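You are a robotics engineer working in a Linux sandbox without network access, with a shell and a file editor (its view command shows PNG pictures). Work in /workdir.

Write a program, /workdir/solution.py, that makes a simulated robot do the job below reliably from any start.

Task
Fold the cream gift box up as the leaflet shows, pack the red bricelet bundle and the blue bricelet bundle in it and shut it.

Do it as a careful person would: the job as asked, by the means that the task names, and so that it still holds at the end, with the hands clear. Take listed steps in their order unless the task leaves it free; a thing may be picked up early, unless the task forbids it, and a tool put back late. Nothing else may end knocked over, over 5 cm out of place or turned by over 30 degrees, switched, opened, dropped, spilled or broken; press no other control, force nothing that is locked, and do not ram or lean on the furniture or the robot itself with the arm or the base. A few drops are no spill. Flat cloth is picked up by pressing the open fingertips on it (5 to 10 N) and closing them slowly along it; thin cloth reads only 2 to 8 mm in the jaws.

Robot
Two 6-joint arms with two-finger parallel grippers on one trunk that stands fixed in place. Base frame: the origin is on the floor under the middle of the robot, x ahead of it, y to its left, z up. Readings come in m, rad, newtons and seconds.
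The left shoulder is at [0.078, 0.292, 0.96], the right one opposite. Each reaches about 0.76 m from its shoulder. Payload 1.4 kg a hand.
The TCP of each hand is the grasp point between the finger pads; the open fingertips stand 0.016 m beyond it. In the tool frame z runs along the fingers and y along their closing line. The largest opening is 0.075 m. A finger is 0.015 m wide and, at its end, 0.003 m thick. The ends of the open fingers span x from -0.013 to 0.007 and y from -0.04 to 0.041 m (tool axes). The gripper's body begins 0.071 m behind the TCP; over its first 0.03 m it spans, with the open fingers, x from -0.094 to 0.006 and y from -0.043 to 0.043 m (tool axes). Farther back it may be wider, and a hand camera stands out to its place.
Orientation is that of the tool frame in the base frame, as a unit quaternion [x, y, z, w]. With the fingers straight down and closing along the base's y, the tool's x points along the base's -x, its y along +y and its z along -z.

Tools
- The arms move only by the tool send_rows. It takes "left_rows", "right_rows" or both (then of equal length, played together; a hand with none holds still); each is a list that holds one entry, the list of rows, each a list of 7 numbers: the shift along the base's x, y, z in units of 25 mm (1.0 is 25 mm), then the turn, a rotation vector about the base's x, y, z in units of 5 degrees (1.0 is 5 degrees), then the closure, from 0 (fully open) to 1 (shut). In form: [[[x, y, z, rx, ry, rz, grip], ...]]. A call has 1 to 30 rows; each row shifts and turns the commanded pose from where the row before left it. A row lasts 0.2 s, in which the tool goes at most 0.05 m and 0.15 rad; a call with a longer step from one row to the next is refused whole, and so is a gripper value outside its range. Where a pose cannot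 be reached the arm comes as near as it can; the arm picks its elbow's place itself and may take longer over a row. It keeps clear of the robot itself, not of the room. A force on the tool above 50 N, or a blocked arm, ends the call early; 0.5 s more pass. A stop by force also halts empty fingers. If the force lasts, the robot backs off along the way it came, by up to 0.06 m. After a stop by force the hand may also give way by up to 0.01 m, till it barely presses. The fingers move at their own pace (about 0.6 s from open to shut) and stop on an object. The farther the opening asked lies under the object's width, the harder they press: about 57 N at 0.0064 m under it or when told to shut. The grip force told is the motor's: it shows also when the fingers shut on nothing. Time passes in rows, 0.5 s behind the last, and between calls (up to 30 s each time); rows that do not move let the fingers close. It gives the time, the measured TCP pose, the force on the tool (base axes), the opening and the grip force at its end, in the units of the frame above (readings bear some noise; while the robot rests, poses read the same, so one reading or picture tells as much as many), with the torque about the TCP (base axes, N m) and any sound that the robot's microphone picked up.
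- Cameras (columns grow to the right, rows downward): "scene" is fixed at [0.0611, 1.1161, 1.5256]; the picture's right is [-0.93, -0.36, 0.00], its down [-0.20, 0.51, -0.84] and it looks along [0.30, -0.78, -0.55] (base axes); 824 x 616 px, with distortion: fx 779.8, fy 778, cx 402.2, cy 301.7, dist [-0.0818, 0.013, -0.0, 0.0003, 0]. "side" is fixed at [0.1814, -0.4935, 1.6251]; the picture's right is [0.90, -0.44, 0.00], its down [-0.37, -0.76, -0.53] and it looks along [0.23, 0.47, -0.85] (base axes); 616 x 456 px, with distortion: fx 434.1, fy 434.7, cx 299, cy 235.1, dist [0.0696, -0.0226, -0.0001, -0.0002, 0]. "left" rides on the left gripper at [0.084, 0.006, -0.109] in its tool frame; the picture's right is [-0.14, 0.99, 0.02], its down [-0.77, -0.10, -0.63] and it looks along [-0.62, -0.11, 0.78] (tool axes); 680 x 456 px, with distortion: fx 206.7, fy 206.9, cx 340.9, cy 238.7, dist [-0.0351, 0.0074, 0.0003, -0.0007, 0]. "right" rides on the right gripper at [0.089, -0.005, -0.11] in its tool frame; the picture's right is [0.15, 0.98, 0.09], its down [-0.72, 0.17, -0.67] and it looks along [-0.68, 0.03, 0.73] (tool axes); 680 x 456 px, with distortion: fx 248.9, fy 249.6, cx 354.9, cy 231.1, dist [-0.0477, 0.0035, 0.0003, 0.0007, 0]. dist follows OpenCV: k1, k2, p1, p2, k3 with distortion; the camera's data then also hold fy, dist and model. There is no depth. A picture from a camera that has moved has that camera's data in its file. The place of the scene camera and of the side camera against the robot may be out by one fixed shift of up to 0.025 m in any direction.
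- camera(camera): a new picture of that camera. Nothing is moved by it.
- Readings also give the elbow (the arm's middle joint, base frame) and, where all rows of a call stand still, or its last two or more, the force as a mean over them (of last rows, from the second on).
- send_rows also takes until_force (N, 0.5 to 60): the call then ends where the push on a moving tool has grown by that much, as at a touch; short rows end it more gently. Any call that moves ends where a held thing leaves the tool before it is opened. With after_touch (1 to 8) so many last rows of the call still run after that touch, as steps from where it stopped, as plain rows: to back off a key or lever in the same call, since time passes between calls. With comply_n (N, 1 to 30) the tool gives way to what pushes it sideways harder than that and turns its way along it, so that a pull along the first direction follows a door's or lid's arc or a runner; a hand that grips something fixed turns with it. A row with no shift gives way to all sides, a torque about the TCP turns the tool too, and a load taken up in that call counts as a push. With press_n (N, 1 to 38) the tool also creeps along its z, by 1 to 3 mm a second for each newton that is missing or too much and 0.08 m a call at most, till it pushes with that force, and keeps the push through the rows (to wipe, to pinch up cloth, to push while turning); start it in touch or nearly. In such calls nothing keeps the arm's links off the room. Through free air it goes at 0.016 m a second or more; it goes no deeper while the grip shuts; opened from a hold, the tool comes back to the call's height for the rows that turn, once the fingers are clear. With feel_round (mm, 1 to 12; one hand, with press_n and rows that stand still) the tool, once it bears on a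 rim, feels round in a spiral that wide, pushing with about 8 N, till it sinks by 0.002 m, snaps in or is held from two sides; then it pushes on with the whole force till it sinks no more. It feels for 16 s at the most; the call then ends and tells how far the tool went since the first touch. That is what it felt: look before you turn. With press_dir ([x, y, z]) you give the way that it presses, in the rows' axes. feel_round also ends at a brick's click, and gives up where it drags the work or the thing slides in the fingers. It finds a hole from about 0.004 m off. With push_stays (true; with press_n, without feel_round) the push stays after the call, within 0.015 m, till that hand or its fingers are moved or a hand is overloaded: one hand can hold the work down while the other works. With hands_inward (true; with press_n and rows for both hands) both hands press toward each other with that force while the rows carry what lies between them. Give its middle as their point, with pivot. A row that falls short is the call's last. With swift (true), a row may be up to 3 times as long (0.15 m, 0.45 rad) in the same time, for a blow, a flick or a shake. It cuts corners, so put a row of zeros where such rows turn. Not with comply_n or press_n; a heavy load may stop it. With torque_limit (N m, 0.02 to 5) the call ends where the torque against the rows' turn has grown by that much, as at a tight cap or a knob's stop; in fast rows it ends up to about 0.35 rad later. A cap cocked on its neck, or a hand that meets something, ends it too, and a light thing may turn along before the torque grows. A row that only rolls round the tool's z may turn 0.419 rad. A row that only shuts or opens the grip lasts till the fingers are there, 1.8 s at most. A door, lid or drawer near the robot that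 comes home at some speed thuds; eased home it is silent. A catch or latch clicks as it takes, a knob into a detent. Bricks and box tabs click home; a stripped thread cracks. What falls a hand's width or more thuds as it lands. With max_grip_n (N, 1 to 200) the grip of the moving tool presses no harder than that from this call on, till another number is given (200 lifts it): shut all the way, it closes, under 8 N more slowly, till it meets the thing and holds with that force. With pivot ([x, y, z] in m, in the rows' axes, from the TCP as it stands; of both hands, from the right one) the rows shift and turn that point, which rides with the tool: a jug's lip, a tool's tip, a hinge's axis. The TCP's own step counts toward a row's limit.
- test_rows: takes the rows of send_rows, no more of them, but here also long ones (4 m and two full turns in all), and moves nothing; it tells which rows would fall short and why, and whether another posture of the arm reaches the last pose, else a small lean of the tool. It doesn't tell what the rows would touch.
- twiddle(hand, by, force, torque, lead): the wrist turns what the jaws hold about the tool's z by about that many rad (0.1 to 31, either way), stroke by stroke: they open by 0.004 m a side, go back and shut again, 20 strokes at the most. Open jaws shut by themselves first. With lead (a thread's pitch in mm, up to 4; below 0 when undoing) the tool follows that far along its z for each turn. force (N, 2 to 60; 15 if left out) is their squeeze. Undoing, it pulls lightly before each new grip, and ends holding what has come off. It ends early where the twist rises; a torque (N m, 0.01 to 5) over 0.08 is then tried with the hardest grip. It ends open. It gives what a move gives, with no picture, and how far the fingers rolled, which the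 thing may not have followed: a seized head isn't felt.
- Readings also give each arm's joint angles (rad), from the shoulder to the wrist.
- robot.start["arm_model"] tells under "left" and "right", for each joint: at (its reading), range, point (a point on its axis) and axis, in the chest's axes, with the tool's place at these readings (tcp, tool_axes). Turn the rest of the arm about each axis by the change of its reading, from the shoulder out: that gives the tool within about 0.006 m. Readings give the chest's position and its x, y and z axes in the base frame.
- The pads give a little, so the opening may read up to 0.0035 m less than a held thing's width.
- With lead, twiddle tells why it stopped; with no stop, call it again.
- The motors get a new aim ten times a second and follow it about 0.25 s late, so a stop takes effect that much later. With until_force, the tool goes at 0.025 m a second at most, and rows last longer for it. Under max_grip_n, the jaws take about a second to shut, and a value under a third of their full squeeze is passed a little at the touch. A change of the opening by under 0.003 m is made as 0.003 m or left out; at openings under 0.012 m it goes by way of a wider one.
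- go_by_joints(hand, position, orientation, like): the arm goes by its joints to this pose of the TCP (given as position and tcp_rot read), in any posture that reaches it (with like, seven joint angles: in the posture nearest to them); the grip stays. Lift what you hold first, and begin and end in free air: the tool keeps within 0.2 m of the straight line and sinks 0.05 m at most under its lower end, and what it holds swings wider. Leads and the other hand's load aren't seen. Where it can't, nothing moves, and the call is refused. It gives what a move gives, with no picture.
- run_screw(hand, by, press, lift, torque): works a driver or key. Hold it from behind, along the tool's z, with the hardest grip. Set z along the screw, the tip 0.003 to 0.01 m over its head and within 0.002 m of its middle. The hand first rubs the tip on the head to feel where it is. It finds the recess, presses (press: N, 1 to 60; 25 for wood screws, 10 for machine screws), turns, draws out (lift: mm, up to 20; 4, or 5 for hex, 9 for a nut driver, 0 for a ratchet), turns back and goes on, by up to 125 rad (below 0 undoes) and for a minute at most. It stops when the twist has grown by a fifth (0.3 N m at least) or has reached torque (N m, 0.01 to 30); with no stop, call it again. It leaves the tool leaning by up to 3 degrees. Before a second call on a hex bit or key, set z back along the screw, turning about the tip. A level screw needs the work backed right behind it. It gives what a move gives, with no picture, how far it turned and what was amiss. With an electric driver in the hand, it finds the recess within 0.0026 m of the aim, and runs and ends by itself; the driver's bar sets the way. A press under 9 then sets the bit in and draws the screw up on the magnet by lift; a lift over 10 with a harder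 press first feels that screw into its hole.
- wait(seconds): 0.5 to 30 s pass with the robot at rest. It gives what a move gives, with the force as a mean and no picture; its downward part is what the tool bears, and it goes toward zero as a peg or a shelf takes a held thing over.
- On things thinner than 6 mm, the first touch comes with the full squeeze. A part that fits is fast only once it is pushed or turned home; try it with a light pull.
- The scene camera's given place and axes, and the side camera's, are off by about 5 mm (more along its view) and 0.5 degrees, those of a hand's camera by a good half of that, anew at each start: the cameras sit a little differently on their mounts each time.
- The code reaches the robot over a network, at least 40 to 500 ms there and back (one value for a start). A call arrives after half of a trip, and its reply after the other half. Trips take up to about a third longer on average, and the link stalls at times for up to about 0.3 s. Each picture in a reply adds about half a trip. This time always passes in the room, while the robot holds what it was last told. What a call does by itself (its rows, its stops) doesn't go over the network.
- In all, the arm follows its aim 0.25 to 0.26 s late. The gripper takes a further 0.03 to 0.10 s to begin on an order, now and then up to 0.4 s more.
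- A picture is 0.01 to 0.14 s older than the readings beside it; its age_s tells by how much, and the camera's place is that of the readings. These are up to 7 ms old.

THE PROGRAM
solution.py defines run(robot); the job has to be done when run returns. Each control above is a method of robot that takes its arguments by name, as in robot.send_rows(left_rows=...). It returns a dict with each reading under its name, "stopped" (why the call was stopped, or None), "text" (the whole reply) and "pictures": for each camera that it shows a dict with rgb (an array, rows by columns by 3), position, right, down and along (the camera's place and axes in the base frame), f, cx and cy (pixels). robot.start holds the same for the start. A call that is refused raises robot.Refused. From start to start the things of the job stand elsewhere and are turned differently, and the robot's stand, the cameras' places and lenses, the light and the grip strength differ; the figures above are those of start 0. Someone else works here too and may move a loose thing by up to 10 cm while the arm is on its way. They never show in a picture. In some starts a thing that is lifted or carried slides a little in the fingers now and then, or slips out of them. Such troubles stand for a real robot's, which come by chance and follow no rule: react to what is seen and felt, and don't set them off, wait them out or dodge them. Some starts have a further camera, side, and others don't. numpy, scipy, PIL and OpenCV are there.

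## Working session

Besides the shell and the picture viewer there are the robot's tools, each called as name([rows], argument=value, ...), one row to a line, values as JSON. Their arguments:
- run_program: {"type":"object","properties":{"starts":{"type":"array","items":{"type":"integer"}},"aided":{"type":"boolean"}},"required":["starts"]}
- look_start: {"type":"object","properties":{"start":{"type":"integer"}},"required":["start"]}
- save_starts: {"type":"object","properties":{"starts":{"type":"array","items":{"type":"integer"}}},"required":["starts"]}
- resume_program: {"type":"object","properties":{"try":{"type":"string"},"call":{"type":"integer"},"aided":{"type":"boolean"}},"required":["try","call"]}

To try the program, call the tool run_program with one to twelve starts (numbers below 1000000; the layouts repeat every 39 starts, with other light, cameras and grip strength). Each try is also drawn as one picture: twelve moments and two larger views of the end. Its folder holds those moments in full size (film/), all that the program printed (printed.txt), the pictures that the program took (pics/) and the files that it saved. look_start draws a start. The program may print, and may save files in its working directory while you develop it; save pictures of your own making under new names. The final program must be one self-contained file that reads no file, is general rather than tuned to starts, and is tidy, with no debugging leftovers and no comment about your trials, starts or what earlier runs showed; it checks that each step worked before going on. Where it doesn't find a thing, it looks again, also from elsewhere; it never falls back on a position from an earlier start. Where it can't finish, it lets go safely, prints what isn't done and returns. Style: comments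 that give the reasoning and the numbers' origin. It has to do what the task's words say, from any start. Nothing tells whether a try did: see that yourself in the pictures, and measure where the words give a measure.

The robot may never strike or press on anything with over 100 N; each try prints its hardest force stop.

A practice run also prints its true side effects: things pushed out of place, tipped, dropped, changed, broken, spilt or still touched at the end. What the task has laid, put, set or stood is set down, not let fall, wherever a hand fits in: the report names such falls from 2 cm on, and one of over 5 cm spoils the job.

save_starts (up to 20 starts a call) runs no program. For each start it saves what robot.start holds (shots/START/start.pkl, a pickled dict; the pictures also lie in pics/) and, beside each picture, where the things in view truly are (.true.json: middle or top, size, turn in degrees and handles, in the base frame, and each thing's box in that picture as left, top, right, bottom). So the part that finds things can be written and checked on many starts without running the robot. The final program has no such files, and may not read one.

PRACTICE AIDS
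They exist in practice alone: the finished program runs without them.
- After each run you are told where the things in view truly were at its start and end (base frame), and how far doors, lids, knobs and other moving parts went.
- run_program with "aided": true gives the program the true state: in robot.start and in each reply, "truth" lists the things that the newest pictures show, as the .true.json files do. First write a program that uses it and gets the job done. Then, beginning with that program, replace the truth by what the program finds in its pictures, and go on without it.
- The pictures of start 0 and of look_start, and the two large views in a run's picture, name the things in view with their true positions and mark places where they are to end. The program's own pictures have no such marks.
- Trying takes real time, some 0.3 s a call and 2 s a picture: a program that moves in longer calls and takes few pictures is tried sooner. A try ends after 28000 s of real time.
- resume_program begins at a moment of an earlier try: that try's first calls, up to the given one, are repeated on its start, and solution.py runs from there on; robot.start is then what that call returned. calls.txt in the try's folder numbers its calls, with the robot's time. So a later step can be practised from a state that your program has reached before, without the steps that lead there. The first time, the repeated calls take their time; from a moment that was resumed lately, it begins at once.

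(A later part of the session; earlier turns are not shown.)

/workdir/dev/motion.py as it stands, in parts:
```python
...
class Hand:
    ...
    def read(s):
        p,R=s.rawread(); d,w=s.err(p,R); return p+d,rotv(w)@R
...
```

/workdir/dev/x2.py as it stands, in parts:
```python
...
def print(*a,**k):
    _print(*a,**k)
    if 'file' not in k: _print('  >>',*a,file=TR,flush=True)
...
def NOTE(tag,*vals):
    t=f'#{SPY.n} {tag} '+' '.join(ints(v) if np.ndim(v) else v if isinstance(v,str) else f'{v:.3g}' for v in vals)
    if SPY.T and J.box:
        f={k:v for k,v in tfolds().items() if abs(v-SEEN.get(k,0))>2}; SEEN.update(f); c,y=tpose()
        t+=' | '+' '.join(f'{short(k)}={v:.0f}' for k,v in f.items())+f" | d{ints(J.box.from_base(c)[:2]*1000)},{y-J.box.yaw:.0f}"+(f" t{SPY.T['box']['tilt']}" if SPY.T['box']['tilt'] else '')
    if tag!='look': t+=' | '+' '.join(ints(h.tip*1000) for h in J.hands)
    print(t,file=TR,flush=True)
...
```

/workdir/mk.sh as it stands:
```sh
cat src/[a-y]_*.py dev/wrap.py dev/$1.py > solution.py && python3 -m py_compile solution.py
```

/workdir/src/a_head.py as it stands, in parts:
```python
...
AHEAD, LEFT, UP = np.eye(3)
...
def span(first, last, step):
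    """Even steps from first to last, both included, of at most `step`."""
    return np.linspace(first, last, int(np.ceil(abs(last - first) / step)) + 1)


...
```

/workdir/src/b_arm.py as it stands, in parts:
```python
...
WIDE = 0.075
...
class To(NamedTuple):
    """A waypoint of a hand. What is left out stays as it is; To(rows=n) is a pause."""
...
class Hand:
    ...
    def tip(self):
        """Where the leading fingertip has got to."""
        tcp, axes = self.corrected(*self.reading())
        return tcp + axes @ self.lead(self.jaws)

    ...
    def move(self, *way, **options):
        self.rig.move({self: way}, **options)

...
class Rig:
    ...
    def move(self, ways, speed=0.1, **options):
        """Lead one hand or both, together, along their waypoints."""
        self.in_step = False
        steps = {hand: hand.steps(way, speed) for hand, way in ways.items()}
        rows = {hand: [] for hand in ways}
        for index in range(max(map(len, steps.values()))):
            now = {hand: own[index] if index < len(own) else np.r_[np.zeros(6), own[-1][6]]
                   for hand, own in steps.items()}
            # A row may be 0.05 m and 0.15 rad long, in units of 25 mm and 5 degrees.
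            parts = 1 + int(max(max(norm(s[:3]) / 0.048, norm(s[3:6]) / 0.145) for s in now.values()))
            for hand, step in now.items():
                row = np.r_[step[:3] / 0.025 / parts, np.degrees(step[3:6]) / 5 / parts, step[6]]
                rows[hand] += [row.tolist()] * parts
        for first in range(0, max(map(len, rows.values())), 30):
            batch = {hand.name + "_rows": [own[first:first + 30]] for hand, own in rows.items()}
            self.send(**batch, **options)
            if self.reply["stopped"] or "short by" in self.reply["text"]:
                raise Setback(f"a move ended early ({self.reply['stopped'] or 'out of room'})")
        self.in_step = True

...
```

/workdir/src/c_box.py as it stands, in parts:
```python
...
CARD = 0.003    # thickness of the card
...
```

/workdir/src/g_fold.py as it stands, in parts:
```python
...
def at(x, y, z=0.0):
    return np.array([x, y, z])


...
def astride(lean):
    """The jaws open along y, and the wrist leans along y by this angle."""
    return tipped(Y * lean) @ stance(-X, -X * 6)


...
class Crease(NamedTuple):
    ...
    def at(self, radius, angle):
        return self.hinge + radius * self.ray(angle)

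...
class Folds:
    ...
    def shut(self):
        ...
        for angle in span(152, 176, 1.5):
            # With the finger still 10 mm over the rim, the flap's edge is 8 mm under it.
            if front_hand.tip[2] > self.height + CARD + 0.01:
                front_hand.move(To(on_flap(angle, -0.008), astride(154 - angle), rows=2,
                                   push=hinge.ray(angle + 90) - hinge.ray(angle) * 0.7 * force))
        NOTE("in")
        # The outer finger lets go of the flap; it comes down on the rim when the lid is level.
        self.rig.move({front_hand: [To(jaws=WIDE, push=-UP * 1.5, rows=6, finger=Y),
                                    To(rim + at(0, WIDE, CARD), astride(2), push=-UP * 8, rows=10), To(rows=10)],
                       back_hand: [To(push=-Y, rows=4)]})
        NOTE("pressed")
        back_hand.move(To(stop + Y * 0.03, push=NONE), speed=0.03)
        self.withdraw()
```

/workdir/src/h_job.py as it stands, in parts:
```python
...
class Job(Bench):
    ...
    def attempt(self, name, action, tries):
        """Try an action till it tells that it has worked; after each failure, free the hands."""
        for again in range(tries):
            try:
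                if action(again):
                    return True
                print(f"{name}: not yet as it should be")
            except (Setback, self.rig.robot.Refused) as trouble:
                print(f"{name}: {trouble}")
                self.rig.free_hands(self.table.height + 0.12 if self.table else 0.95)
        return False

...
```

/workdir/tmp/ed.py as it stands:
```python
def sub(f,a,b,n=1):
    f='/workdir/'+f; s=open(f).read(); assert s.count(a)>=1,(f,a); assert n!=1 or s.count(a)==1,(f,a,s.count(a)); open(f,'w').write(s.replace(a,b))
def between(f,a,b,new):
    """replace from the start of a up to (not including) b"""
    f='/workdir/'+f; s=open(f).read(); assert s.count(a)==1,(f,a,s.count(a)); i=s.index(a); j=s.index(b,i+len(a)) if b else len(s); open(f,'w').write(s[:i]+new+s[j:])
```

resume_program(try="076_start9", call=383, aided=true)

```text
start 9: the program ran to its end; ended at 982 s after 34 calls; force stops 0; side effects: none; picture: runs/079_start9/film.png
truly, at the start (base frame, m): cream gift box middle [0.405, -0.016, 0.738], turned 6.0 degrees; bricelet bundle middle [0.553, -0.382, 0.749], turned -113.0 degrees; cream gift box inside top [0.405, -0.015, 0.739], turned 6.0 degrees; bricelet bundle middle [0.401, 0.48, 0.749], turned -152.0 degrees; cream gift box lid middle [0.384, 0.196, 0.738], turned to 0.0 degrees (shut 90.0, open 0.0); cream gift box left lid wing middle [0.293, 0.191, 0.738], turned to 0.0 degrees (shut 90.0, open 0.0); cream gift box back wall middle [0.394, 0.093, 0.738], turned to -0.0 degrees (shut 90.0, open 0.0); cream gift box left back ear middle [0.294, 0.082, 0.738], turned to 0.0 degrees (shut 90.0, open 0.0); cream gift box lid flap middle [0.375, 0.296, 0.738], turned to 0.0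 degrees (shut 90.0, open 0.0); cream gift box right lid wing middle [0.475, 0.209, 0.738], turned to 0.0 degrees (shut 90.0, open 0.0); cream gift box right back ear middle [0.495, 0.102, 0.738], turned to 0.0 degrees (shut 90.0, open 0.0); cream gift box left side middle [0.304, -0.026, 0.738], turned to -0.0 degrees (shut 90.0, open 0.0); cream gift box right side middle [0.506, -0.007, 0.738], turned to -0.0 degrees (shut 90.0, open 0.0); cream gift box front wall middle [0.416, -0.125, 0.738], turned to -0.0 degrees (shut 90.0, open 0.0); cream gift box left front ear middle [0.315, -0.134, 0.738], turned to -0.0 degrees (shut 90.0, open 0.0); cream gift box inner wall middle [0.421, -0.182, 0.738], turned to -0.0 degrees (shut 90.0, open 0.0)
truly, at the end (base frame, m): cream gift box middle [0.402, -0.007, 0.738], turned 1.0 degrees; bricelet bundle middle [0.431, 0.001, 0.752], turned 92.0 degrees; bricelet bundle middle [0.369, -0.004, 0.752], turned 90.0 degrees; cream gift box wall top middle [0.404, -0.088, 0.789], turned to 83.9 degrees (shut 90.0, open 0.0); cream gift box inner wall middle [0.404, -0.084, 0.764], turned to 95.3 degrees (shut 90.0, open 0.0); cream gift box front wall middle [0.404, -0.091, 0.763], turned to 89.5 degrees (shut 90.0, open 0.0); cream gift box lid flap middle [0.404, -0.079, 0.761], turned to 85.0 degrees (shut 90.0, open 0.0); cream gift box lid middle [0.402, 0.0, 0.785], turned to 94.7 degrees (shut 90.0, open 0.0); cream gift box left lid wing middle [0.334, -0.004, 0.766], turned to 98.7 degrees (shut 90.0, open 0.0); cream gift box right lid wing middle [0.471, -0.001, 0.766], turned to 98.7 degrees (shut 90.0, open 0.0); cream gift box left side middle [0.327, -0.008, 0.763], turned to 89.9 degrees (shut 90.0, open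 0.0); cream gift box right side middle [0.478, -0.005, 0.763], turned to 90.4 degrees (shut 90.0, open 0.0); cream gift box back wall middle [0.401, 0.078, 0.763], turned to 87.7 degrees (shut 90.0, open 0.0); cream gift box left back ear middle [0.353, 0.073, 0.763], turned to 89.5 degrees (shut 90.0, open 0.0); cream gift box right back ear middle [0.448, 0.075, 0.763], turned to 89.5 degrees (shut 90.0, open 0.0); leaflet middle [0.719, 0.275, 0.869], turned -79.0 degrees
truly, parts that move: cream gift box lid turns from 90 (shut) to 0 (open) degrees: 0 at the start, -1.6 to 94.7 on the way, 94.7 at the end; cream gift box left lid wing turns from 90 (shut) to 0 (open) degrees: 0 at the start, 0 to 99.3 on the way, 98.7 at the end; cream gift box back wall turns from 90 (shut) to 0 (open) degrees: -0 at the start, -0 to 90.5 on the way, 87.7 at the end; cream gift box left back ear turns from 90 (shut) to 0 (open) degrees: 0 at the start, 0 to 92.3 on the way, 89.5 at the end; cream gift box lid flap turns from 90 (shut) to 0 (open) degrees: 0 at the start, 0 to 95.1 on the way, 85 at the end; cream gift box right lid wing turns from 90 (shut) to 0 (open) degrees: 0 at the start, 0 to 99.4 on the way, 98.7 at the end; cream gift box right back ear turns from 90 (shut) to 0 (open) degrees: 0 at the start, 0 to 91 on the way, 89.5 at the end; cream gift box left side turns from 90 (shut) to 0 (open) degrees: -0 at the start, -0 to 90 on the way, 89.9 at the end
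ALL DONE
```

```bash
cd /workdir && tail -n +7 $(ls -d runs/* | tail -1)/trace.txt; python3 tmp/lv2.py $(ls runs | tail -1) 398 420
```

```text
#395 backed  |  | d1,-6,-2 | -11,-81,128 -6,79,37
#396 bend 1 | lid=57 flap=76 | d1,-6,-2 | -10,-70,119 -6,79,37
#397 bend 2 | back=85 lid=62 flap=95 | d1,-6,-2 | -9,-58,113 -6,82,35
#408 in  | lid=82 flap=92 nBE=89 | d1,-5,-2 | -11,-73,62 -6,83,35
#409 pressed  | back=88 lid=95 flap=85 | d1,-6,-2 | -16,-15,44 -6,83,34
#417 look q0.56 411,-13,0 back~90 lid~90 |  | d-4,0,-0
  >> ALL DONE
#398 t955 box 0,0,0 |r -8,-58,104 -11,-3,100 w54 F3,0,3 |l -10,88,35 w0 F-1,3,2 | wt=84 iw=95 fw=90 llw=99 rlw=99 l=67 lf=93 ls=90 rs=90 bw=85 lbe=92 rbe=91 
#399 t956 box 0,0,0 |r -8,-59,99 -11,-5,97 w54 F5,2,3 |l -10,88,35 w0 F-2,2,1 | l=69 
#400 t957 box 0,0,0 |r -8,-61,95 -10,-6,95 w54 F7,4,2 |l -10,88,35 w0 F-2,2,0 | lbe=90 
#401 t958 box 0,0,0 |r -9,-62,91 -11,-7,92 w54 F1,-1,1 |l -10,88,35 w0 F-3,3,2 | l=72 rbe=89 
#402 t959 box 0,0,0 |r -9,-63,87 -11,-9,89 w54 F5,1,2 |l -10,88,35 w0 F-3,3,1 |  
#403 t960 box 0,0,0 |r -9,-64,83 -11,-10,86 w54 F4,1,2 |l -10,88,35 w0 F-2,2,1 | l=75 
#404 t961 box 0,0,0 |r -9,-65,79 -11,-11,83 w54 F7,3,1 |l -10,88,35 w0 F-1,1,2 | l=76 
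#405 t962 box 0,1,0 |r -9,-67,74 -11,-13,80 w54 F-1,-2,2 |l -10,87,35 w0 F0,2,2 | lf=92 
#406 t963 box 0,1,0 |r -9,-67,70 -11,-13,78 w54 F4,1,1 |l -10,87,35 w0 F-1,2,2 | l=79 
#407 t964 box 0,1,0 |r -9,-68,66 -11,-14,75 w54 F5,0,1 |l -10,87,35 w0 F-2,3,2 |  
#408 t965 box 0,1,0 |r -9,-68,62 -11,-15,73 w54 F7,1,1 |l -10,87,35 w0 F-1,3,2 | l=82 bw=86 
#409 t971 box 0,0,0 |r -13,-84,51 -16,-10,44 w74 F-3,-4,6 |l -9,89,34 w0 F-3,1,1 | l=95 lf=85 
#410 t973 box 0,0,0 |r -13,-84,51 -16,-10,44 w74 F-3,-5,6 |l -14,123,32 w0 F6,-3,-3 |  
#411 t975 box 0,0,0 |r -11,-85,88 -14,-10,85 w74 F0,0,-3 |l -11,121,85 w0 F-1,1,-3 |  
#412 t979 box 0,0,0 |r -11,-85,88 -14,-11,85 w74 F-1,0,-2 |l -43,192,128 29,211,131 w75 F4,-1,0 |  
#413 t981 box 0,0,0 |r 16,-117,126 -12,-49,133 w74 F5,3,1 |l -43,192,128 29,211,131 w75 F4,0,0 |  
#414 t982 box 0,0,0 |r 16,-117,126 -12,-49,133 w74 F5,3,1 |l -43,192,128 29,211,131 w75 F4,-1,0 |  
```

```bash
cd /workdir && python3 - <<'E'
exec(open('tmp/ed.py').read())
G='src/g_fold.py'
between(G,'''                                    To(rim + at(0, WIDE, CARD)''','''        NOTE("pressed")''','''                                    To(rim + at(0, WIDE, CARD), astride(2), rows=10)],
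                       back_hand: [To(push=-Y, rows=4)]})
        # Nothing stops the lid from sinking into the box, so it is pressed no harder than needed.
        for force in span(2.5, 10, 1):
            if front_hand.tip[2] > self.height + CARD / 2:
                front_hand.move(To(push=-UP * force))
        front_hand.move(To(rows=10))
''')
E
sed -i "s/RESUME='[^']*'/RESUME=None/; s/TRIES=1/TRIES=3/" dev/x2.py; sh mk.sh x2
```

```text
(no output)
```

View /workdir/runs/079_start9/film/11_982s.png

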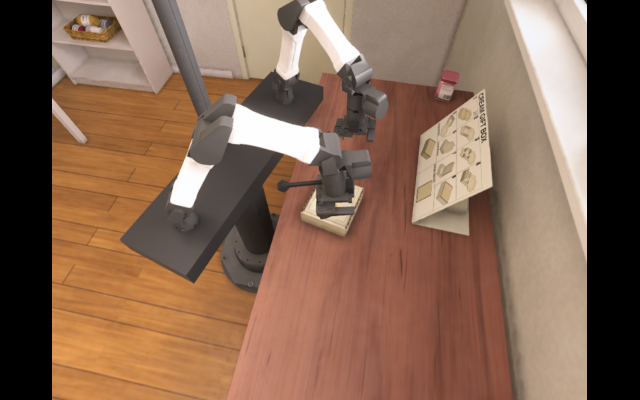

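```bash
cd /workdir && cat > tmp/sum.py <<'E'
# compact summary of traces: python3 tmp/sum.py 080 [081..]
import sys,glob,re
for pat in sys.argv[1:]:
  for d in sorted(glob.glob(f'/workdir/runs/{pat}*')):
    out=[]
    for l in open(d+'/trace.txt'):
        l=l.rstrip(); p=[x.strip() for x in l.split('|')]; w=l.split()
        if l.startswith('=='): out.append(f'[{w[1]}{w[-1]}]')
        elif 'HEARD' in l: out.append('click' if 'click' in l else l.strip())
        elif '>>' in l: out.append('!!'+(l.split(': ',1)[-1] if 'short by' not in l else l[l.find('[')+2:][:5]+l[l.find('('):][:60]).replace('not yet as it should be','NY').replace('a move ended early','').strip())
        elif w[1]=='survey': out.append(p[0].split(' ',2)[2])
        elif w[1]=='scoop': out.append('s'+w[3].split('.')[0])
        elif w[1]=='look':
            t=dict(x.split('=') for x in p[1].split()) if len(p)>1 else {}
            e=[f"{k}{v}"+(f"/{t[k]}" if k in t else '') for k,v in (x.split('~') for x in w if '~' in x)]
            dd=[int(x) for x in p[2].split()[0][1:].split(',')] if len(p)>2 else [0]
            q=float(w[2][1:])
            out.append(' '.join(e+([p[2]] if max(map(abs,dd))>4 else [])+([w[2]] if q<.25 else [])) or '.')
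        elif w[1] in('grip','rake','aside','press','slipped','fix'): out.append(w[1]+(w[2] if w[2]!='|' else ''))
    t=open(d+'/printed.txt').read()
    print(d.split('/')[-1],' '.join(out),t[t.find('Traceback'):] if 'Error' in t else '')
E
python3 tmp/sum.py 076
```

```text
076_start9 [0#67] s37 nW96/93 nFE0/-42 nBE5/-42 [1#92] . s34 fW94/93 fFE-45/-42 fBE-45/-42 [2#128] fBE87/92 [3#142] nBE0/93 [4#156] nFE90/93 [5#170] fFE93/92 [6#184] front48/50 rim30/52 inner0/2 [7#202] click front84 rim90 inner84 [8#224] back3/10 lid9 flap8/18 [9#241] flap58/58 [10#256] s135 nG2 !!NY nG2 s42 nG102/99 [11#309] . s28 fG100/99 [12#345] grip48.5 . [13#364] grip48.5 . [14#383] back0 lid0 !!NY back0 lid0 back0 lid0 !!NY back0 lid0 back0 lid0 !!NY !!>> FAILED 14 the lid shut 
```

run_program(starts=[0,1,2,3], aided=true)

```text
start 0: the program ran to its end; ended at 2111 s after 841 calls; force stops 0; side effects: none; picture: runs/080_start0/film.png
truly, at the start (base frame, m): cream gift box middle [0.446, 0.084, 0.743], turned 37.0 degrees; bricelet bundle middle [0.571, -0.327, 0.754], turned 158.0 degrees; cream gift box inside top [0.445, 0.085, 0.745], turned 37.0 degrees; bricelet bundle middle [0.429, 0.46, 0.754], turned -168.0 degrees; cream gift box left lid wing middle [0.241, 0.189, 0.743], turned to 0.0 degrees (shut 90.0, open 0.0); cream gift box lid middle [0.325, 0.247, 0.743], turned to -0.0 degrees (shut 90.0, open 0.0); cream gift box left back ear middle [0.295, 0.101, 0.743], turned to 0.0 degrees (shut 90.0, open 0.0); cream gift box back wall middle [0.384, 0.168, 0.743], turned to -0.0 degrees (shut 90.0, open 0.0); cream gift box lid flap middle [0.268, 0.323, 0.743], turned to 0.0 degrees (shut 90.0, open 0.0); cream gift box right lid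 wing middle [0.404, 0.31, 0.743], turned to 0.0 degrees (shut 90.0, open 0.0); cream gift box left side middle [0.356, 0.018, 0.743], turned to 0.0 degrees (shut 90.0, open 0.0); cream gift box right back ear middle [0.473, 0.234, 0.743], turned to 0.0 degrees (shut 90.0, open 0.0); cream gift box right side middle [0.535, 0.151, 0.743], turned to 0.0 degrees (shut 90.0, open 0.0); cream gift box left front ear middle [0.421, -0.069, 0.743], turned to -0.0 degrees (shut 90.0, open 0.0); cream gift box front wall middle [0.508, 0.0, 0.743], turned to -0.0 degrees (shut 90.0, open 0.0); cream gift box wall top middle [0.524, -0.022, 0.743], turned to -0.0 degrees (shut 90.0, open 0.0)
truly, at the end (base frame, m): cream gift box middle [0.384, -0.263, 0.743], turned -7.0 degrees; bricelet bundle middle [0.432, -0.278, 0.757], turned -89.0 degrees; cream gift box inside top [0.385, -0.261, 0.745], turned -7.0 degrees; bricelet bundle middle [0.335, -0.268, 0.757], turned 82.0 degrees; cream gift box wall top middle [0.375, -0.339, 0.792], turned to 83.7 degrees (shut 90.0, open 0.0); cream gift box inner wall middle [0.376, -0.335, 0.769], turned to 95.4 degrees (shut 90.0, open 0.0); cream gift box front wall middle [0.375, -0.342, 0.768], turned to 89.5 degrees (shut 90.0, open 0.0); cream gift box lid middle [0.397, -0.159, 0.856], turned to 43.8 degrees (shut 90.0, open 0.0); cream gift box lid flap middle [0.394, -0.183, 0.924], turned to 101.8 degrees (shut 90.0, open 0.0); cream gift box right lid wing middle [0.479, -0.188, 0.857], turned to 83.1 degrees (shut 90.0, open 0.0); cream gift box left side middle [0.299, -0.252, 0.768], turned to 91.6 degrees (shut 90.0, open 0.0); cream gift box right side middle [0.471, -0.274, 0.768], turned to 88.8 degrees (shut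 90.0, open 0.0); cream gift box left lid wing middle [0.316, -0.167, 0.857], turned to 100.3 degrees (shut 90.0, open 0.0); cream gift box back wall middle [0.396, -0.168, 0.762], turned to 50.5 degrees (shut 90.0, open 0.0); cream gift box left back ear middle [0.335, -0.182, 0.767], turned to 94.0 degrees (shut 90.0, open 0.0); cream gift box right back ear middle [0.454, -0.196, 0.768], turned to 92.4 degrees (shut 90.0, open 0.0)
truly, parts that move: cream gift box left lid wing turns from 90 (shut) to 0 (open) degrees: 0 at the start, 0 to 172 on the way, 100.3 at the end; cream gift box lid turns from 90 (shut) to 0 (open) degrees: -0 at the start, -1.6 to 92 on the way, 43.8 at the end; cream gift box left back ear turns from 90 (shut) to 0 (open) degrees: 0 at the start, -76.1 to 164.3 on the way, 94 at the end; cream gift box back wall turns from 90 (shut) to 0 (open) degrees: -0 at the start, -3.3 to 90.6 on the way, 50.5 at the end; cream gift box lid flap turns from 90 (shut) to 0 (open) degrees: 0 at the start, -46.5 to 172 on the way, 101.8 at the end; cream gift box right lid wing turns from 90 (shut) to 0 (open) degrees: 0 at the start, 0 to 167.1 on the way, 83.1 at the end; cream gift box left side turns from 90 (shut) to 0 (open) degrees: 0 at the start, 0 to 160.2 on the way, 91.6 at the end; cream gift box right back ear turns from 90 (shut) to 0 (open) degrees: 0 at the start, -78.4 to 161 on the way, 92.4 at the end
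the near side wall up: not yet as it should be
the front wall up: not yet as it should be
the inner wall's tabs home: not yet as it should be
   HEARD 424 click, click
the lid's near wing in: not yet as it should be
the lid's far wing in: not yet as it should be
the lid shut: not yet as it should be
the lid shut: not yet as it should be
the lid shut: not yet as it should be
FAILED 14 the lid shut

start 1: the program ran to its end; ended at 1612 s after 734 calls; force stops 0; side effects: none; picture: runs/080_start1/film.png
truly, at the start (base frame, m): cream gift box middle [0.419, -0.011, 0.738], turned -23.0 degrees; bricelet bundle middle [0.39, 0.483, 0.749], turned 30.0 degrees; cream gift box inside top [0.419, -0.009, 0.739], turned -23.0 degrees; bricelet bundle middle [0.528, -0.278, 0.749], turned -89.0 degrees; cream gift box left lid wing middle [0.412, 0.232, 0.738], turned to 0.0 degrees (shut 90.0, open 0.0); cream gift box left front ear middle [0.272, -0.074, 0.738], turned to -0.0 degrees (shut 90.0, open 0.0); cream gift box wall top middle [0.364, -0.139, 0.738], turned to -0.0 degrees (shut 90.0, open 0.0); cream gift box front wall middle [0.375, -0.114, 0.738], turned to -0.0 degrees (shut 90.0, open 0.0); cream gift box inner wall middle [0.354, -0.165, 0.738], turned to -0.0 degrees (shut 90.0, open 0.0); cream gift box left back ear middle [0.36, 0.135, 0.738], turned to 0.0 degrees (shut 90.0, open 0.0); cream gift box lid middle [0.503, 0.191, 0.738], turned to 0.0 degrees (shut 90.0, open 0.0); cream gift box left side middle [0.317, 0.032, 0.738], turned to 0.0 degrees (shut 90.0, open 0.0); cream gift box lid flap middle [0.543, 0.285, 0.738], turned to 0.0 degrees (shut 90.0, open 0.0); cream gift box back wall middle [0.462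, 0.092, 0.738], turned to -0.0 degrees (shut 90.0, open 0.0); cream gift box right front ear middle [0.476, -0.159, 0.738], turned to -0.0 degrees (shut 90.0, open 0.0); cream gift box right side middle [0.521, -0.054, 0.738], turned to 0.0 degrees (shut 90.0, open 0.0)
truly, at the end (base frame, m): cream gift box middle [0.405, -0.51, 0.738], turned 37.0 degrees; bricelet bundle middle [0.379, -0.551, 0.752], turned -53.0 degrees; cream gift box inside top [0.404, -0.508, 0.739], turned 37.0 degrees; bricelet bundle middle [0.462, -0.49, 0.752], turned -55.0 degrees; cream gift box lid flap middle [0.322, -0.4, 0.933], turned to -2.8 degrees (shut 90.0, open 0.0); cream gift box lid middle [0.323, -0.402, 0.831], turned to 77.1 degrees (shut 90.0, open 0.0); cream gift box left lid wing middle [0.272, -0.464, 0.834], turned to 98.7 degrees (shut 90.0, open 0.0); cream gift box right lid wing middle [0.406, -0.36, 0.834], turned to 59.0 degrees (shut 90.0, open 0.0); cream gift box left back ear middle [0.308, -0.48, 0.763], turned to 94.0 degrees (shut 90.0, open 0.0); cream gift box right back ear middle [0.398, -0.4, 0.763], turned to 72.7 degrees (shut 90.0, open 0.0); cream gift box back wall middle [0.338, -0.421, 0.743], turned to 12.5 degrees (shut 90.0, open 0.0); cream gift box left side middle [0.336, -0.562, 0.762], turned to 88.7 degrees (shut 90.0, open 0.0); cream gift box right side middle [0.474, -0.458, 0.762], turned to 88.6 degrees (shut 90.0, open 0.0); cream gift box wall top middle [0.456, -0.577, 0.787], turned to 79.6 degrees (shut 90.0, open 0.0); cream gift box inner wall middle [0.453, -0.574, 0.764], turned to 99.4 degrees (shut 90.0, open 0.0); cream gift box left front ear middle [0.411, -0.611, 0.763], turned to 89.9 degrees (shut 90.0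, open 0.0)
truly, parts that move: cream gift box left lid wing turns from 90 (shut) to 0 (open) degrees: 0 at the start, 0 to 172 on the way, 98.7 at the end; cream gift box left front ear turns from 90 (shut) to 0 (open) degrees: -0 at the start, -78.9 to 165.4 on the way, 89.9 at the end; cream gift box wall top turns from 90 (shut) to 0 (open) degrees: -0 at the start, -0 to 98.5 on the way, 79.6 at the end; cream gift box front wall turns from 90 (shut) to 0 (open) degrees: -0 at the start, -0 to 90.6 on the way, 89.5 at the end; cream gift box inner wall turns from 90 (shut) to 0 (open) degrees: -0 at the start, -0 to 111 on the way, 99.4 at the end; cream gift box left back ear turns from 90 (shut) to 0 (open) degrees: 0 at the start, -78.9 to 165.9 on the way, 94 at the end; cream gift box lid turns from 90 (shut) to 0 (open) degrees: 0 at the start, -1.6 to 139.7 on the way, 77.1 at the end; cream gift box left side turns from 90 (shut) to 0 (open) degrees: 0 at the start, 0 to 160.9 on the way, 88.7 at the end
the near side wall up: a move ended early (stopped in row 9 (left hand): the arm was blocked (hand on something outside); the commanded pose is now the measured one)
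the near side wall up: not yet as it should be
the inner wall's tabs home: a move ended early (stopped in row 4 (right hand): the held thing left the tool; the commanded pose is now the measured one)
   HEARD 350 thud
   HEARD 387 click, click
the lid shut: not yet as it should be
the lid shut: not yet as it should be
   !! ["left hw 17 (row 17: the arm would meet the robot's body; short by 0.005 m and 0.017 rad)"]
the lid shut: a move ended early (out of room)
FAILED 14 the lid shut

start 2: the program ran to its end; ended at 1694 s after 680 calls; force stops 0; side effects: none; picture: runs/080_start2/film.png
truly, at the start (base frame, m): cream gift box middle [0.373, 0.091, 0.733], turned 39.0 degrees; bricelet bundle middle [0.514, -0.223, 0.744], turned 11.0 degrees; cream gift box inside top [0.372, 0.092, 0.735], turned 39.0 degrees; bricelet bundle middle [0.431, 0.522, 0.744], turned -150.0 degrees; cream gift box right lid wing middle [0.313, 0.325, 0.733], turned to 0.0 degrees (shut 90.0, open 0.0); cream gift box left front ear middle [0.359, -0.068, 0.733], turned to -0.0 degrees (shut 90.0, open 0.0); cream gift box right back ear middle [0.389, 0.246, 0.733], turned to 0.0 degrees (shut 90.0, open 0.0); cream gift box left side middle [0.286, 0.022, 0.733], turned to 0.0 degrees (shut 90.0, open 0.0); cream gift box lid middle [0.237, 0.26, 0.733], turned to -0.0 degrees (shut 90.0, open 0.0); cream gift box front wall middle [0.442, 0.005, 0.733], turned to -0.0 degrees (shut 90.0, open 0.0); cream gift box wall top middle [0.459, -0.016, 0.733], turned to -0.0 degrees (shut 90.0, open 0.0); cream gift box back wall middle [0.303, 0.177, 0.733], turned to -0.0 degrees (shut 90.0, open 0.0); cream gift box inner wall middle [0.475, -0.036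, 0.733], turned to 0.0 degrees (shut 90.0, open 0.0); cream gift box lid flap middle [0.174, 0.338, 0.733], turned to 0.0 degrees (shut 90.0, open 0.0); cream gift box right side middle [0.459, 0.16, 0.733], turned to 0.0 degrees (shut 90.0, open 0.0); cream gift box left lid wing middle [0.157, 0.199, 0.733], turned to 0.0 degrees (shut 90.0, open 0.0)
truly, at the end (base frame, m): cream gift box middle [0.436, -0.243, 0.733], turned 6.0 degrees; bricelet bundle middle [0.474, -0.232, 0.747], turned 96.0 degrees; cream gift box inside top [0.436, -0.241, 0.735], turned 6.0 degrees; bricelet bundle middle [0.407, -0.225, 0.747], turned 105.0 degrees; cream gift box lid flap middle [0.412, -0.013, 0.881], turned to 67.7 degrees (shut 90.0, open 0.0); cream gift box left lid wing middle [0.338, -0.077, 0.815], turned to 99.7 degrees (shut 90.0, open 0.0); cream gift box lid middle [0.417, -0.057, 0.801], turned to 44.7 degrees (shut 90.0, open 0.0); cream gift box right lid wing middle [0.5, -0.06, 0.815], turned to 89.6 degrees (shut 90.0, open 0.0); cream gift box left back ear middle [0.367, -0.167, 0.756], turned to 93.8 degrees (shut 90.0, open 0.0); cream gift box right back ear middle [0.488, -0.153, 0.756], turned to 91.3 degrees (shut 90.0, open 0.0); cream gift box back wall middle [0.425, -0.133, 0.736], turned to 5.3 degrees (shut 90.0, open 0.0); cream gift box left side middle [0.35, -0.252, 0.757], turned to 91.7 degrees (shut 90.0, open 0.0); cream gift box right side middle [0.523, -0.234, 0.757], turned to 91.6 degrees (shut 90.0, open 0.0); cream gift box wall top middle [0.446, -0.327, 0.78], turned to 82.3 degrees (shut 90.0, open 0.0); cream gift box inner wall middle [0.445, -0.323, 0.758], turned to 96.7 degrees (shut 90.0, open 0.0); cream gift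 box front wall middle [0.446, -0.33, 0.757], turned to 89.4 degrees (shut 90.0, open 0.0)
truly, parts that move: cream gift box right lid wing turns from 90 (shut) to 0 (open) degrees: 0 at the start, 0 to 155.5 on the way, 89.6 at the end; cream gift box left front ear turns from 90 (shut) to 0 (open) degrees: -0 at the start, -78.9 to 164.4 on the way, 89.6 at the end; cream gift box right back ear turns from 90 (shut) to 0 (open) degrees: 0 at the start, -78.9 to 158.9 on the way, 91.3 at the end; cream gift box left side turns from 90 (shut) to 0 (open) degrees: 0 at the start, 0 to 161 on the way, 91.7 at the end; cream gift box lid turns from 90 (shut) to 0 (open) degrees: -0 at the start, -1.7 to 88.1 on the way, 44.7 at the end; cream gift box front wall turns from 90 (shut) to 0 (open) degrees: -0 at the start, -0 to 90.7 on the way, 89.4 at the end; cream gift box wall top turns from 90 (shut) to 0 (open) degrees: -0 at the start, -0.1 to 98.3 on the way, 82.3 at the end; cream gift box back wall turns from 90 (shut) to 0 (open) degrees: -0 at the start, -1.6 to 90.6 on the way, 5.3 at the end
   HEARD 261 click, click
the lid's near wing in: not yet as it should be
the lid's far wing in: not yet as it should be
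the lid's far wing in: not yet as it should be
the lid shut: not yet as it should be
the lid shut: not yet as it should be
the lid shut: not yet as it should be
FAILED 14 the lid shut

start 3: the program ran to its end; ended at 956 s after 508 calls; force stops 0; side effects: none; picture: runs/080_start3/film.png
truly, at the start (base frame, m): cream gift box middle [0.289, -0.045, 0.745], turned -9.0 degrees; bricelet bundle middle [0.48, 0.352, 0.755], turned -79.0 degrees; cream gift box inside top [0.289, -0.044, 0.746], turned -9.0 degrees; bricelet bundle middle [0.455, -0.346, 0.755], turned -110.0 degrees; cream gift box back wall middle [0.307, 0.069, 0.745], turned to -0.0 degrees (shut 90.0, open 0.0); cream gift box lid middle [0.325, 0.178, 0.745], turned to 0.0 degrees (shut 90.0, open 0.0); cream gift box right back ear middle [0.407, 0.052, 0.745], turned to 0.0 degrees (shut 90.0, open 0.0); cream gift box left back ear middle [0.207, 0.085, 0.745], turned to 0.0 degrees (shut 90.0, open 0.0); cream gift box right lid wing middle [0.416, 0.167, 0.745], turned to 0.0 degrees (shut 90.0, open 0.0); cream gift box left lid wing middle [0.236, 0.196, 0.745], turned to 0.0 degrees (shut 90.0, open 0.0); cream gift box right side middle [0.389, -0.062, 0.745], turned to 0.0 degrees (shut 90.0, open 0.0); cream gift box left side middle [0.189, -0.029, 0.745], turned to 0.0 degrees (shut 90.0, open 0.0); cream gift box lid flap middle [0.342, 0.283, 0.745], turned to 0.0 degrees (shut 90.0, open 0.0); cream gift box front wall middle [0.27, -0.16, 0.745], turned to -0.0 degrees (shut 90.0, open 0.0); cream gift box right front ear middle [0.37, -0.176, 0.745], turned to -0.0 degrees (shut 90.0, open 0.0); cream gift box left front ear middle [0.17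, -0.144, 0.745], turned to -0.0 degrees (shut 90.0, open 0.0)
truly, at the end (base frame, m): cream gift box middle [0.289, -0.045, 0.745], turned -9.0 degrees; bricelet bundle middle [0.521, 0.313, 0.755], turned 133.0 degrees; cream gift box inside top [0.289, -0.044, 0.746], turned -9.0 degrees; bricelet bundle middle [0.455, -0.346, 0.755], turned -110.0 degrees; cream gift box lid flap middle [0.342, 0.283, 0.745], turned to 0.0 degrees (shut 90.0, open 0.0); cream gift box inner wall middle [0.261, -0.213, 0.745], turned to 0.0 degrees (shut 90.0, open 0.0); cream gift box lid middle [0.325, 0.178, 0.745], turned to 0.0 degrees (shut 90.0, open 0.0); cream gift box wall top middle [0.266, -0.187, 0.745], turned to -0.0 degrees (shut 90.0, open 0.0); cream gift box right front ear middle [0.37, -0.176, 0.745], turned to -0.0 degrees (shut 90.0, open 0.0); cream gift box left lid wing middle [0.236, 0.196, 0.745], turned to 0.0 degrees (shut 90.0, open 0.0); cream gift box front wall middle [0.27, -0.16, 0.745], turned to -0.0 degrees (shut 90.0, open 0.0); cream gift box right lid wing middle [0.416, 0.167, 0.745], turned to 0.0 degrees (shut 90.0, open 0.0); cream gift box back wall middle [0.307, 0.069, 0.745], turned to -0.0 degrees (shut 90.0, open 0.0); cream gift box left front ear middle [0.17, -0.144, 0.745], turned to -0.0 degrees (shut 90.0, open 0.0); cream gift box left back ear middle [0.207, 0.085, 0.745], turned to 0.0 degrees (shut 90.0, open 0.0); cream gift box right side middle [0.389, -0.062, 0.745], turned to 0.0 degrees (shut 90.0, open 0.0)
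truly, parts that move: cream gift box back wall turns from 90 (shut) to 0 (open) degrees: -0 at the start, -0 to -0 on the way, -0 at the end; cream gift box lid turns from 90 (shut) to 0 (open) degrees: 0 at the start, 0 to 0 on the way, 0 at the end; cream gift box right back ear turns from 90 (shut) to 0 (open) degrees: 0 at the start, 0 to 0 on the way, 0 at the end; cream gift box left back ear turns from 90 (shut) to 0 (open) degrees: 0 at the start, 0 to 0 on the way, 0 at the end; cream gift box right lid wing turns from 90 (shut) to 0 (open) degrees: 0 at the start, 0 to 0 on the way, 0 at the end; cream gift box left lid wing turns from 90 (shut) to 0 (open) degrees: 0 at the start, 0 to 0 on the way, 0 at the end; cream gift box right side turns from 90 (shut) to 0 (open) degrees: 0 at the start, 0 to 0 on the way, 0 at the end; cream gift box left side turns from 90 (shut) to 0 (open) degrees: 0 at the start, 0 to 0 on the way, 0 at the end
   !! ["right ow 10 (row 10: the arm would meet the robot's body; short by 0.02 m and 0.105 rad)"]
the near side wall up: a move ended early (out of room)
   !! ["right ow 10 (row 10: the arm would meet the robot's body; short by 0.021 m and 0.122 rad)"]
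the near side wall up: a move ended early (out of room)
   !! ["right ow 10 (row 10: the arm would meet the robot's body; short by 0.019 m and 0.105 rad)"]
the near side wall up: a move ended early (out of room)
FAILED 0 the near side wall up
```

```bash
cd /workdir && python3 tmp/sum.py 080
```

```text
080_start0 174,160,49 174,159 scene side 4,-1,1 1,1,-1 [0#72] grip48.4 . . s27 nW48 nFE0 nBE0 !!NY nW48 nFE0 nBE0 nW96/93 nFE-45/-41 nBE0/-41 [1#164] grip48.4 . d0,51,-0 q0.22 . . s31 fW114/94 fFE0/-43 fBE0/-43 [2#242] fBE93/92 [3#257] nBE96/94 [4#272] nFE93/94 [5#287] fFE93/94 [6#302] . . front50/51 rim30/27 inner0/2 !!NY front50 rim30 inner0 front52/52 rim30/48 inner0/2 [7#369] press0.004 press0.007 press0.001 press0.01 front50 rim60/52 inner42/59 !!NY front50 rim60 inner42 click front88 rim90 inner63 [8#434] back6/8 lid0 flap22/19 [9#452] flap56/53 [10#469] s24 nG4 !!NY nG4 s30 nG104/100 [11#525] . s15 fG118/66 !!NY fG118 fG94/98 [12#591] . grip48.6 . [13#622] grip48.4 . [14#643] back75 lid90 !!NY back90 lid72 back90/78 lid48/59 d0,-8,-1 !!NY back75 lid66 d7,4,90 q0.22 . d0,9,-1 t39 q0.00 back45/50 lid48 !!NY !!>> FAILED 14 the lid shut 
080_start1 171,174,49 172,174 scene side 4,-1,-1 3,-1,-1 [0#72] grip48.8 . . !!(stopped in row 9 (left hand): the arm was blocked (hand on something outside); the commanded pose is now the measured one) nW0 nFE5 nBE0 s24 nW4 nFE0 nBE0 !!NY nW4 nFE0 nBE0 s30 nW94/92 nFE-50/-43 nBE-45/-43 [1#178] grip48.4 . . . s32 fW90/93 fFE-45/-43 fBE0/-43 [2#245] fBE93/91 [3#260] nBE99/94 [4#275] nFE90/94 [5#290] fFE90/92 [6#305] . front48/49 rim30/52 inner0/2 [7#335] !!(stopped in row 4 (right hand): the held thing left the tool; the commanded pose is now the measured one) >>    HEARD 350 thud front48/51 rim60/57 inner21/25 . click front84 rim90 inner105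 [8#397] back3/8 lid6 flap14/18 [9#415] flap54/53 [10#432] s30 nG102/99 [11#459] . s16 fG98/101 [12#497] grip48.6 . [13#518] grip48.4 . [14#538] back75/83 lid72/64 !!NY back75 lid72 back90/52 lid60/82 d0,-47,0 !!NY back75 lid84/80 d15,-31,9 d-1,0,89 q0.00 . . d-50,-1,-8 q0.00 !!left (row 17: the arm would meet the robot's body; short by 0.005 !!(out of room) !!>> FAILED 14 the lid shut 
080_start2 175,176,46 174,175 scene side 0,1,-1 -1,-3,-1 [0#72] grip48.4 . . s25 nW96/94 nFE-45/-43 nBE-55/-43 [1#130] . s19 fW96/94 fFE-45/-44 fBE-50/-44 [2#169] fBE93/91 [3#184] nBE96/94 [4#199] nFE93/94 [5#214] fFE93/92 [6#229] front48/48 rim30/53 inner0/1 [7#248] click front84 rim90 inner84 [8#271] back3/10 lid9 flap6/16 [9#289] flap58/56 [10#308] s28 nG56 !!NY nG54 nG104/100 [11#366] . s15 fG4 !!NY fG2 s17 fG68/67 !!NY fG66 fG90/90 [12#462] grip48.4 . [13#482] grip48.4 . [14#502] back75/83 lid72/65 !!NY back75 lid72 back75/82 lid72/65 !!NY back75 lid72 d0,41,-1 q0.00 back45/5 lid0/45 d-1,-30,-1 q0.23 !!NY !!>> FAILED 14 the lid shut 
080_start3 154,183,48 154,183 side 3,1,-1 1,-3,1 [0#72] grip48.6 . grip48.6 . grip48.6 . grip48.6 . grip48.6 . grip48.6 . grip48.6 . grip48.6 . !!right(row 10: the arm would meet the robot's body; short by 0.02 !!(out of room) nW2 nFE0 nBE0 grip48.6 . grip49.1 . grip48.9 . grip48.9 . grip48.9 . grip48.9 . grip48.9 . grip49.1 . !!right(row 10: the arm would meet the robot's body; short by 0.021 !!(out of room) nW0 nFE-5 nBE0 grip48.9 . grip48.9 . grip48.9 . grip48.9 . grip49.1 . grip49.1 . grip49.1 . grip48.9 . !!right(row 10: the arm would meet the robot's body; short by 0.019 !!(out of room) !!>> FAILED 0 the near side wall up 
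```

```bash
cd /workdir && for s in 0 1 2; do awk '/^== 14/{f=1} f{print; if(/>>/)exit}' runs/080_start$s/trace.txt; done
```

```text
== 14 the lid shut #643
#650 lifted  | back=34 lid=4 | d2,-3,0 | -7,-81,44 -3,239,146
#651 under  | back=12 lid=-0 flap=56 | d2,-3,0 | -7,-81,44 -3,256,7
#652 up  | back=84 lid=8 flap=53 | d2,-3,0 | -7,-81,44 -2,80,158
#653 lid  | back=91 lid=56 | d2,-3,0 | -7,-81,44 -6,-8,106
#654 straddle  |  | d2,-3,0 | -4,-82,124 -6,-8,106
#655 backed  |  | d3,-5,0 | -4,-82,123 0,76,32
#656 bend 1 | flap=65 | d3,-5,0 | -3,-71,116 0,76,32
#657 bend 2 | back=86 lid=62 flap=80 | d3,-5,0 | -4,-61,109 0,79,31
#658 bend 4 | back=83 lid=64 flap=90 nBE=91 | d3,-5,0 | -4,-55,107 0,80,31
#671 in  | back=86 lid=79 fBE=89 | d3,-4,0 | -4,-69,60 0,79,31
#682 pressed  |  | d3,-5,0 | -5,-12,68 1,79,31
#691 look q0.56 378,-44,0 back~75 lid~90 |  | d1,1,0
  >> the lid shut: not yet as it should be
== 14 the lid shut #538
#545 lifted  | back=33 lid=4 | d-2,-1,1 | -19,-86,47 -15,263,156
#546 under  | back=6 lid=-1 flap=60 | d-1,-2,-0 | -19,-86,47 -15,290,8
#547 up  | back=82 lid=8 flap=54 | d0,-4,-0 | -19,-87,47 -14,92,177
#548 lid  | back=90 lid=53 | d0,-4,-0 | -20,-87,47 -18,-10,120
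#549 straddle  |  | d0,-4,-0 | -17,-86,133 -17,-10,120
#550 backed  |  | d0,-5,-0 | -17,-86,133 -12,87,35
#551 bend 1 | lid=57 flap=62 | d1,-2,-0 | -16,-75,124 -12,86,35
#552 bend 2 | back=85 lid=63 flap=78 | d1,-2,-0 | -16,-65,117 -12,89,34
#553 bend 4 | flap=90 | d1,-2,-0 | -15,-59,115 -12,90,33
#567 in  | lid=80 nBE=89 | d1,-1,-1 | -17,-75,62 -12,89,33
#577 pressed  | lid=91 flap=12 | d1,0,-1 | -18,-22,50 -12,90,33
#586 look q0.52 406,-31,4 back~75 lid~72 | back=83 lid=64 flap=32 | d-1,3,-1
  >> the lid shut: not yet as it should be
== 14 the lid shut #502
#509 lifted  | back=6 | d1,2,-0 | -11,-82,44 -7,261,161
#510 under  | inner=98 flap=58 | d2,0,-1 | -12,-83,44 -4,295,8
#511 up  | back=82 lid=9 flap=56 | d3,-3,-1 | -12,-83,44 -6,93,175
#512 lid  | back=91 lid=52 | d3,-3,-1 | -12,-83,44 -9,-12,120
#513 straddle  | lid=54 | d3,-3,-1 | -10,-79,132 -8,-11,117
#514 backed  |  | d3,-3,-1 | -10,-79,132 -2,89,35
#515 bend 1 | back=88 lid=58 flap=65 | d3,-2,-1 | -10,-70,124 -1,89,35
#516 bend 2 | back=84 lid=64 flap=79 | d3,-2,-1 | -10,-61,117 -2,92,34
#533 in  | back=86 lid=82 flap=72 nBE=89 fBE=89 | d2,0,-2 | -12,-78,61 -1,92,34
#544 pressed  | back=90 lid=87 flap=22 | d3,3,-2 | -10,-18,48 -1,92,33
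#553 look q0.58 394,-14,0 back~75 lid~72 | back=83 lid=65 flap=39 | d0,1,0
  >> the lid shut: not yet as it should be
```

```bash
cd /workdir && for s in 0 1 2; do grep -E "scoop|pressed" runs/080_start$s/trace.txt | head -16 | awk '!/lid=|back=/ && !/pressed  /' | cut -c1-110; echo; done
```

```text
#114 scoop 0.875 27.1 -2.79 | nW=22 | d0,-1,1 | -125,-13,17 41,22,-10
#126 pressed -179 1.12 | nW=46 | d0,-1,1 | -33,-26,-4 44,23,-8
#155 pressed 162 0.615 | nW=160 nFE=-76 nBE=-76 | d-1,-2,0 | -59,-12,6 45,24,-8
#221 scoop 0.85 31 -6.55 | fW=28 | d2,-2,1 | 123,-10,15 -52,29,-12
#233 pressed 164 0.894 | fW=161 fFE=-79 fBE=-78 | d3,-2,1 | 45,-12,5 -55,29,-14
#460 pressed 97.8 0.778 | flap=94 | d2,1,0 t8 | -8,185,-10 5,275,27
#475 scoop 0.859 24.6 -0.974 | nG=19 | d1,2,0 t8 | 34,192,-13 -114,223,13
#482 pressed 176 0.867 | nG=5 | d1,2,0 t8 | 38,191,-12 -48,224,1
#504 scoop 0.838 30.1 -1.14 | nG=28 | d1,2,-0 t8 | 35,190,-13 -112,221,16
#516 pressed 169 0.966 | nG=172 | d1,2,-0 t8 | 39,189,-11 -45,219,6
#542 scoop 0.726 15.1 -2.46 | fG=13 | d1,3,0 t2 | -46,188,-9 111,216,5
#554 pressed 178 2.24 | fG=78 | d1,3,0 t2 | -53,185,-15 -7,228,1
#582 pressed 163 0.539 | fG=167 | d2,2,0 t3 | -53,184,-15 62,221,3

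#127 scoop 0.787 24.9 -0.838 | nW=19 | d4,-3,1 | -121,-22,16 42,21,-7
#134 pressed -178 0.771 | nW=5 | d4,-3,1 | -48,-32,-2 47,22,-5
#156 scoop 0.849 30.6 -1.11 | nW=29 | d0,-1,-1 | -122,-17,20 44,23,-7
#169 pressed 165 0.951 | nW=161 nFE=-79 nBE=-79 | d4,-3,1 | -40,-13,11 51,24,-5
#224 scoop 0.87 32.1 -3.9 | fW=30 | d2,-5,1 | 122,-14,19 -46,26,-8
#236 pressed 164 0.86 | fW=161 fFE=-79 fBE=-79 | d2,-6,-0 | 45,-16,8 -50,28,-12
#423 pressed 95.7 0.812 | flap=96 | d-2,2,-0 t8 | -12,190,-7 1,297,30
#438 scoop 0.908 30.5 0.688 | nG=26 | d-2,4,-0 t8 | 28,211,-11 -113,241,19
#450 pressed 170 0.947 | nG=172 | d-2,4,-0 t8 | 32,211,-10 -43,238,7
#476 scoop 0.747 16.3 -2.23 | fG=15 | d2,4,-0 t1 | -46,208,-9 110,243,6
#488 pressed 168 1.07 | fG=172 | d3,5,-0 t1 | -53,206,-14 39,244,6

#107 scoop 0.893 25.8 -1.99 | nW=20 | d-1,0,1 | -125,-15,16 41,22,-14
#121 pressed 162 0.899 | nW=161 nFE=-79 nBE=-79 | d1,-1,2 | -48,-9,10 46,24,-12
#147 scoop 0.837 19.4 -2.87 | fW=17 | d1,-1,0 | 124,-10,10 -57,29,-13
#160 pressed 167 1.01 | fW=161 fFE=-79 fBE=-79 | d1,-1,0 | 42,-12,7 -62,28,-15
#299 pressed 99.2 0.862 | flap=98 | d1,4,0 t9 | -9,196,-8 4,295,25
#314 scoop 0.845 28.5 -3.21 | nG=21 | d2,4,-0 t9 | 33,216,-13 -111,246,12
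#327 pressed 177 0.917 | nG=53 | d2,4,-0 t9 | 38,214,-9 -49,251,-2
#357 pressed 167 0.63 | nG=170 | d1,4,1 t9 | 39,215,-9 -60,238,2
#383 scoop 0.757 15.8 -6.36 | fG=15 | d0,5,-0 t2 | -47,214,-8 111,238,1
#389 pressed 176 1.34 | fG=0 | d0,5,-0 t2 | -54,213,-13 33,244,-3
#411 scoop 0.732 17.7 -6.41 | fG=16 | d0,3,-0 t2 | -47,212,-8 110,239,2
#423 pressed 177 2.3 | fG=76 | d1,3,-0 t2 | -55,211,-15 -4,248,-2
#453 pressed 156 0.569 | fG=156 | d1,3,-0 t3 | -55,211,-15 64,243,2
```

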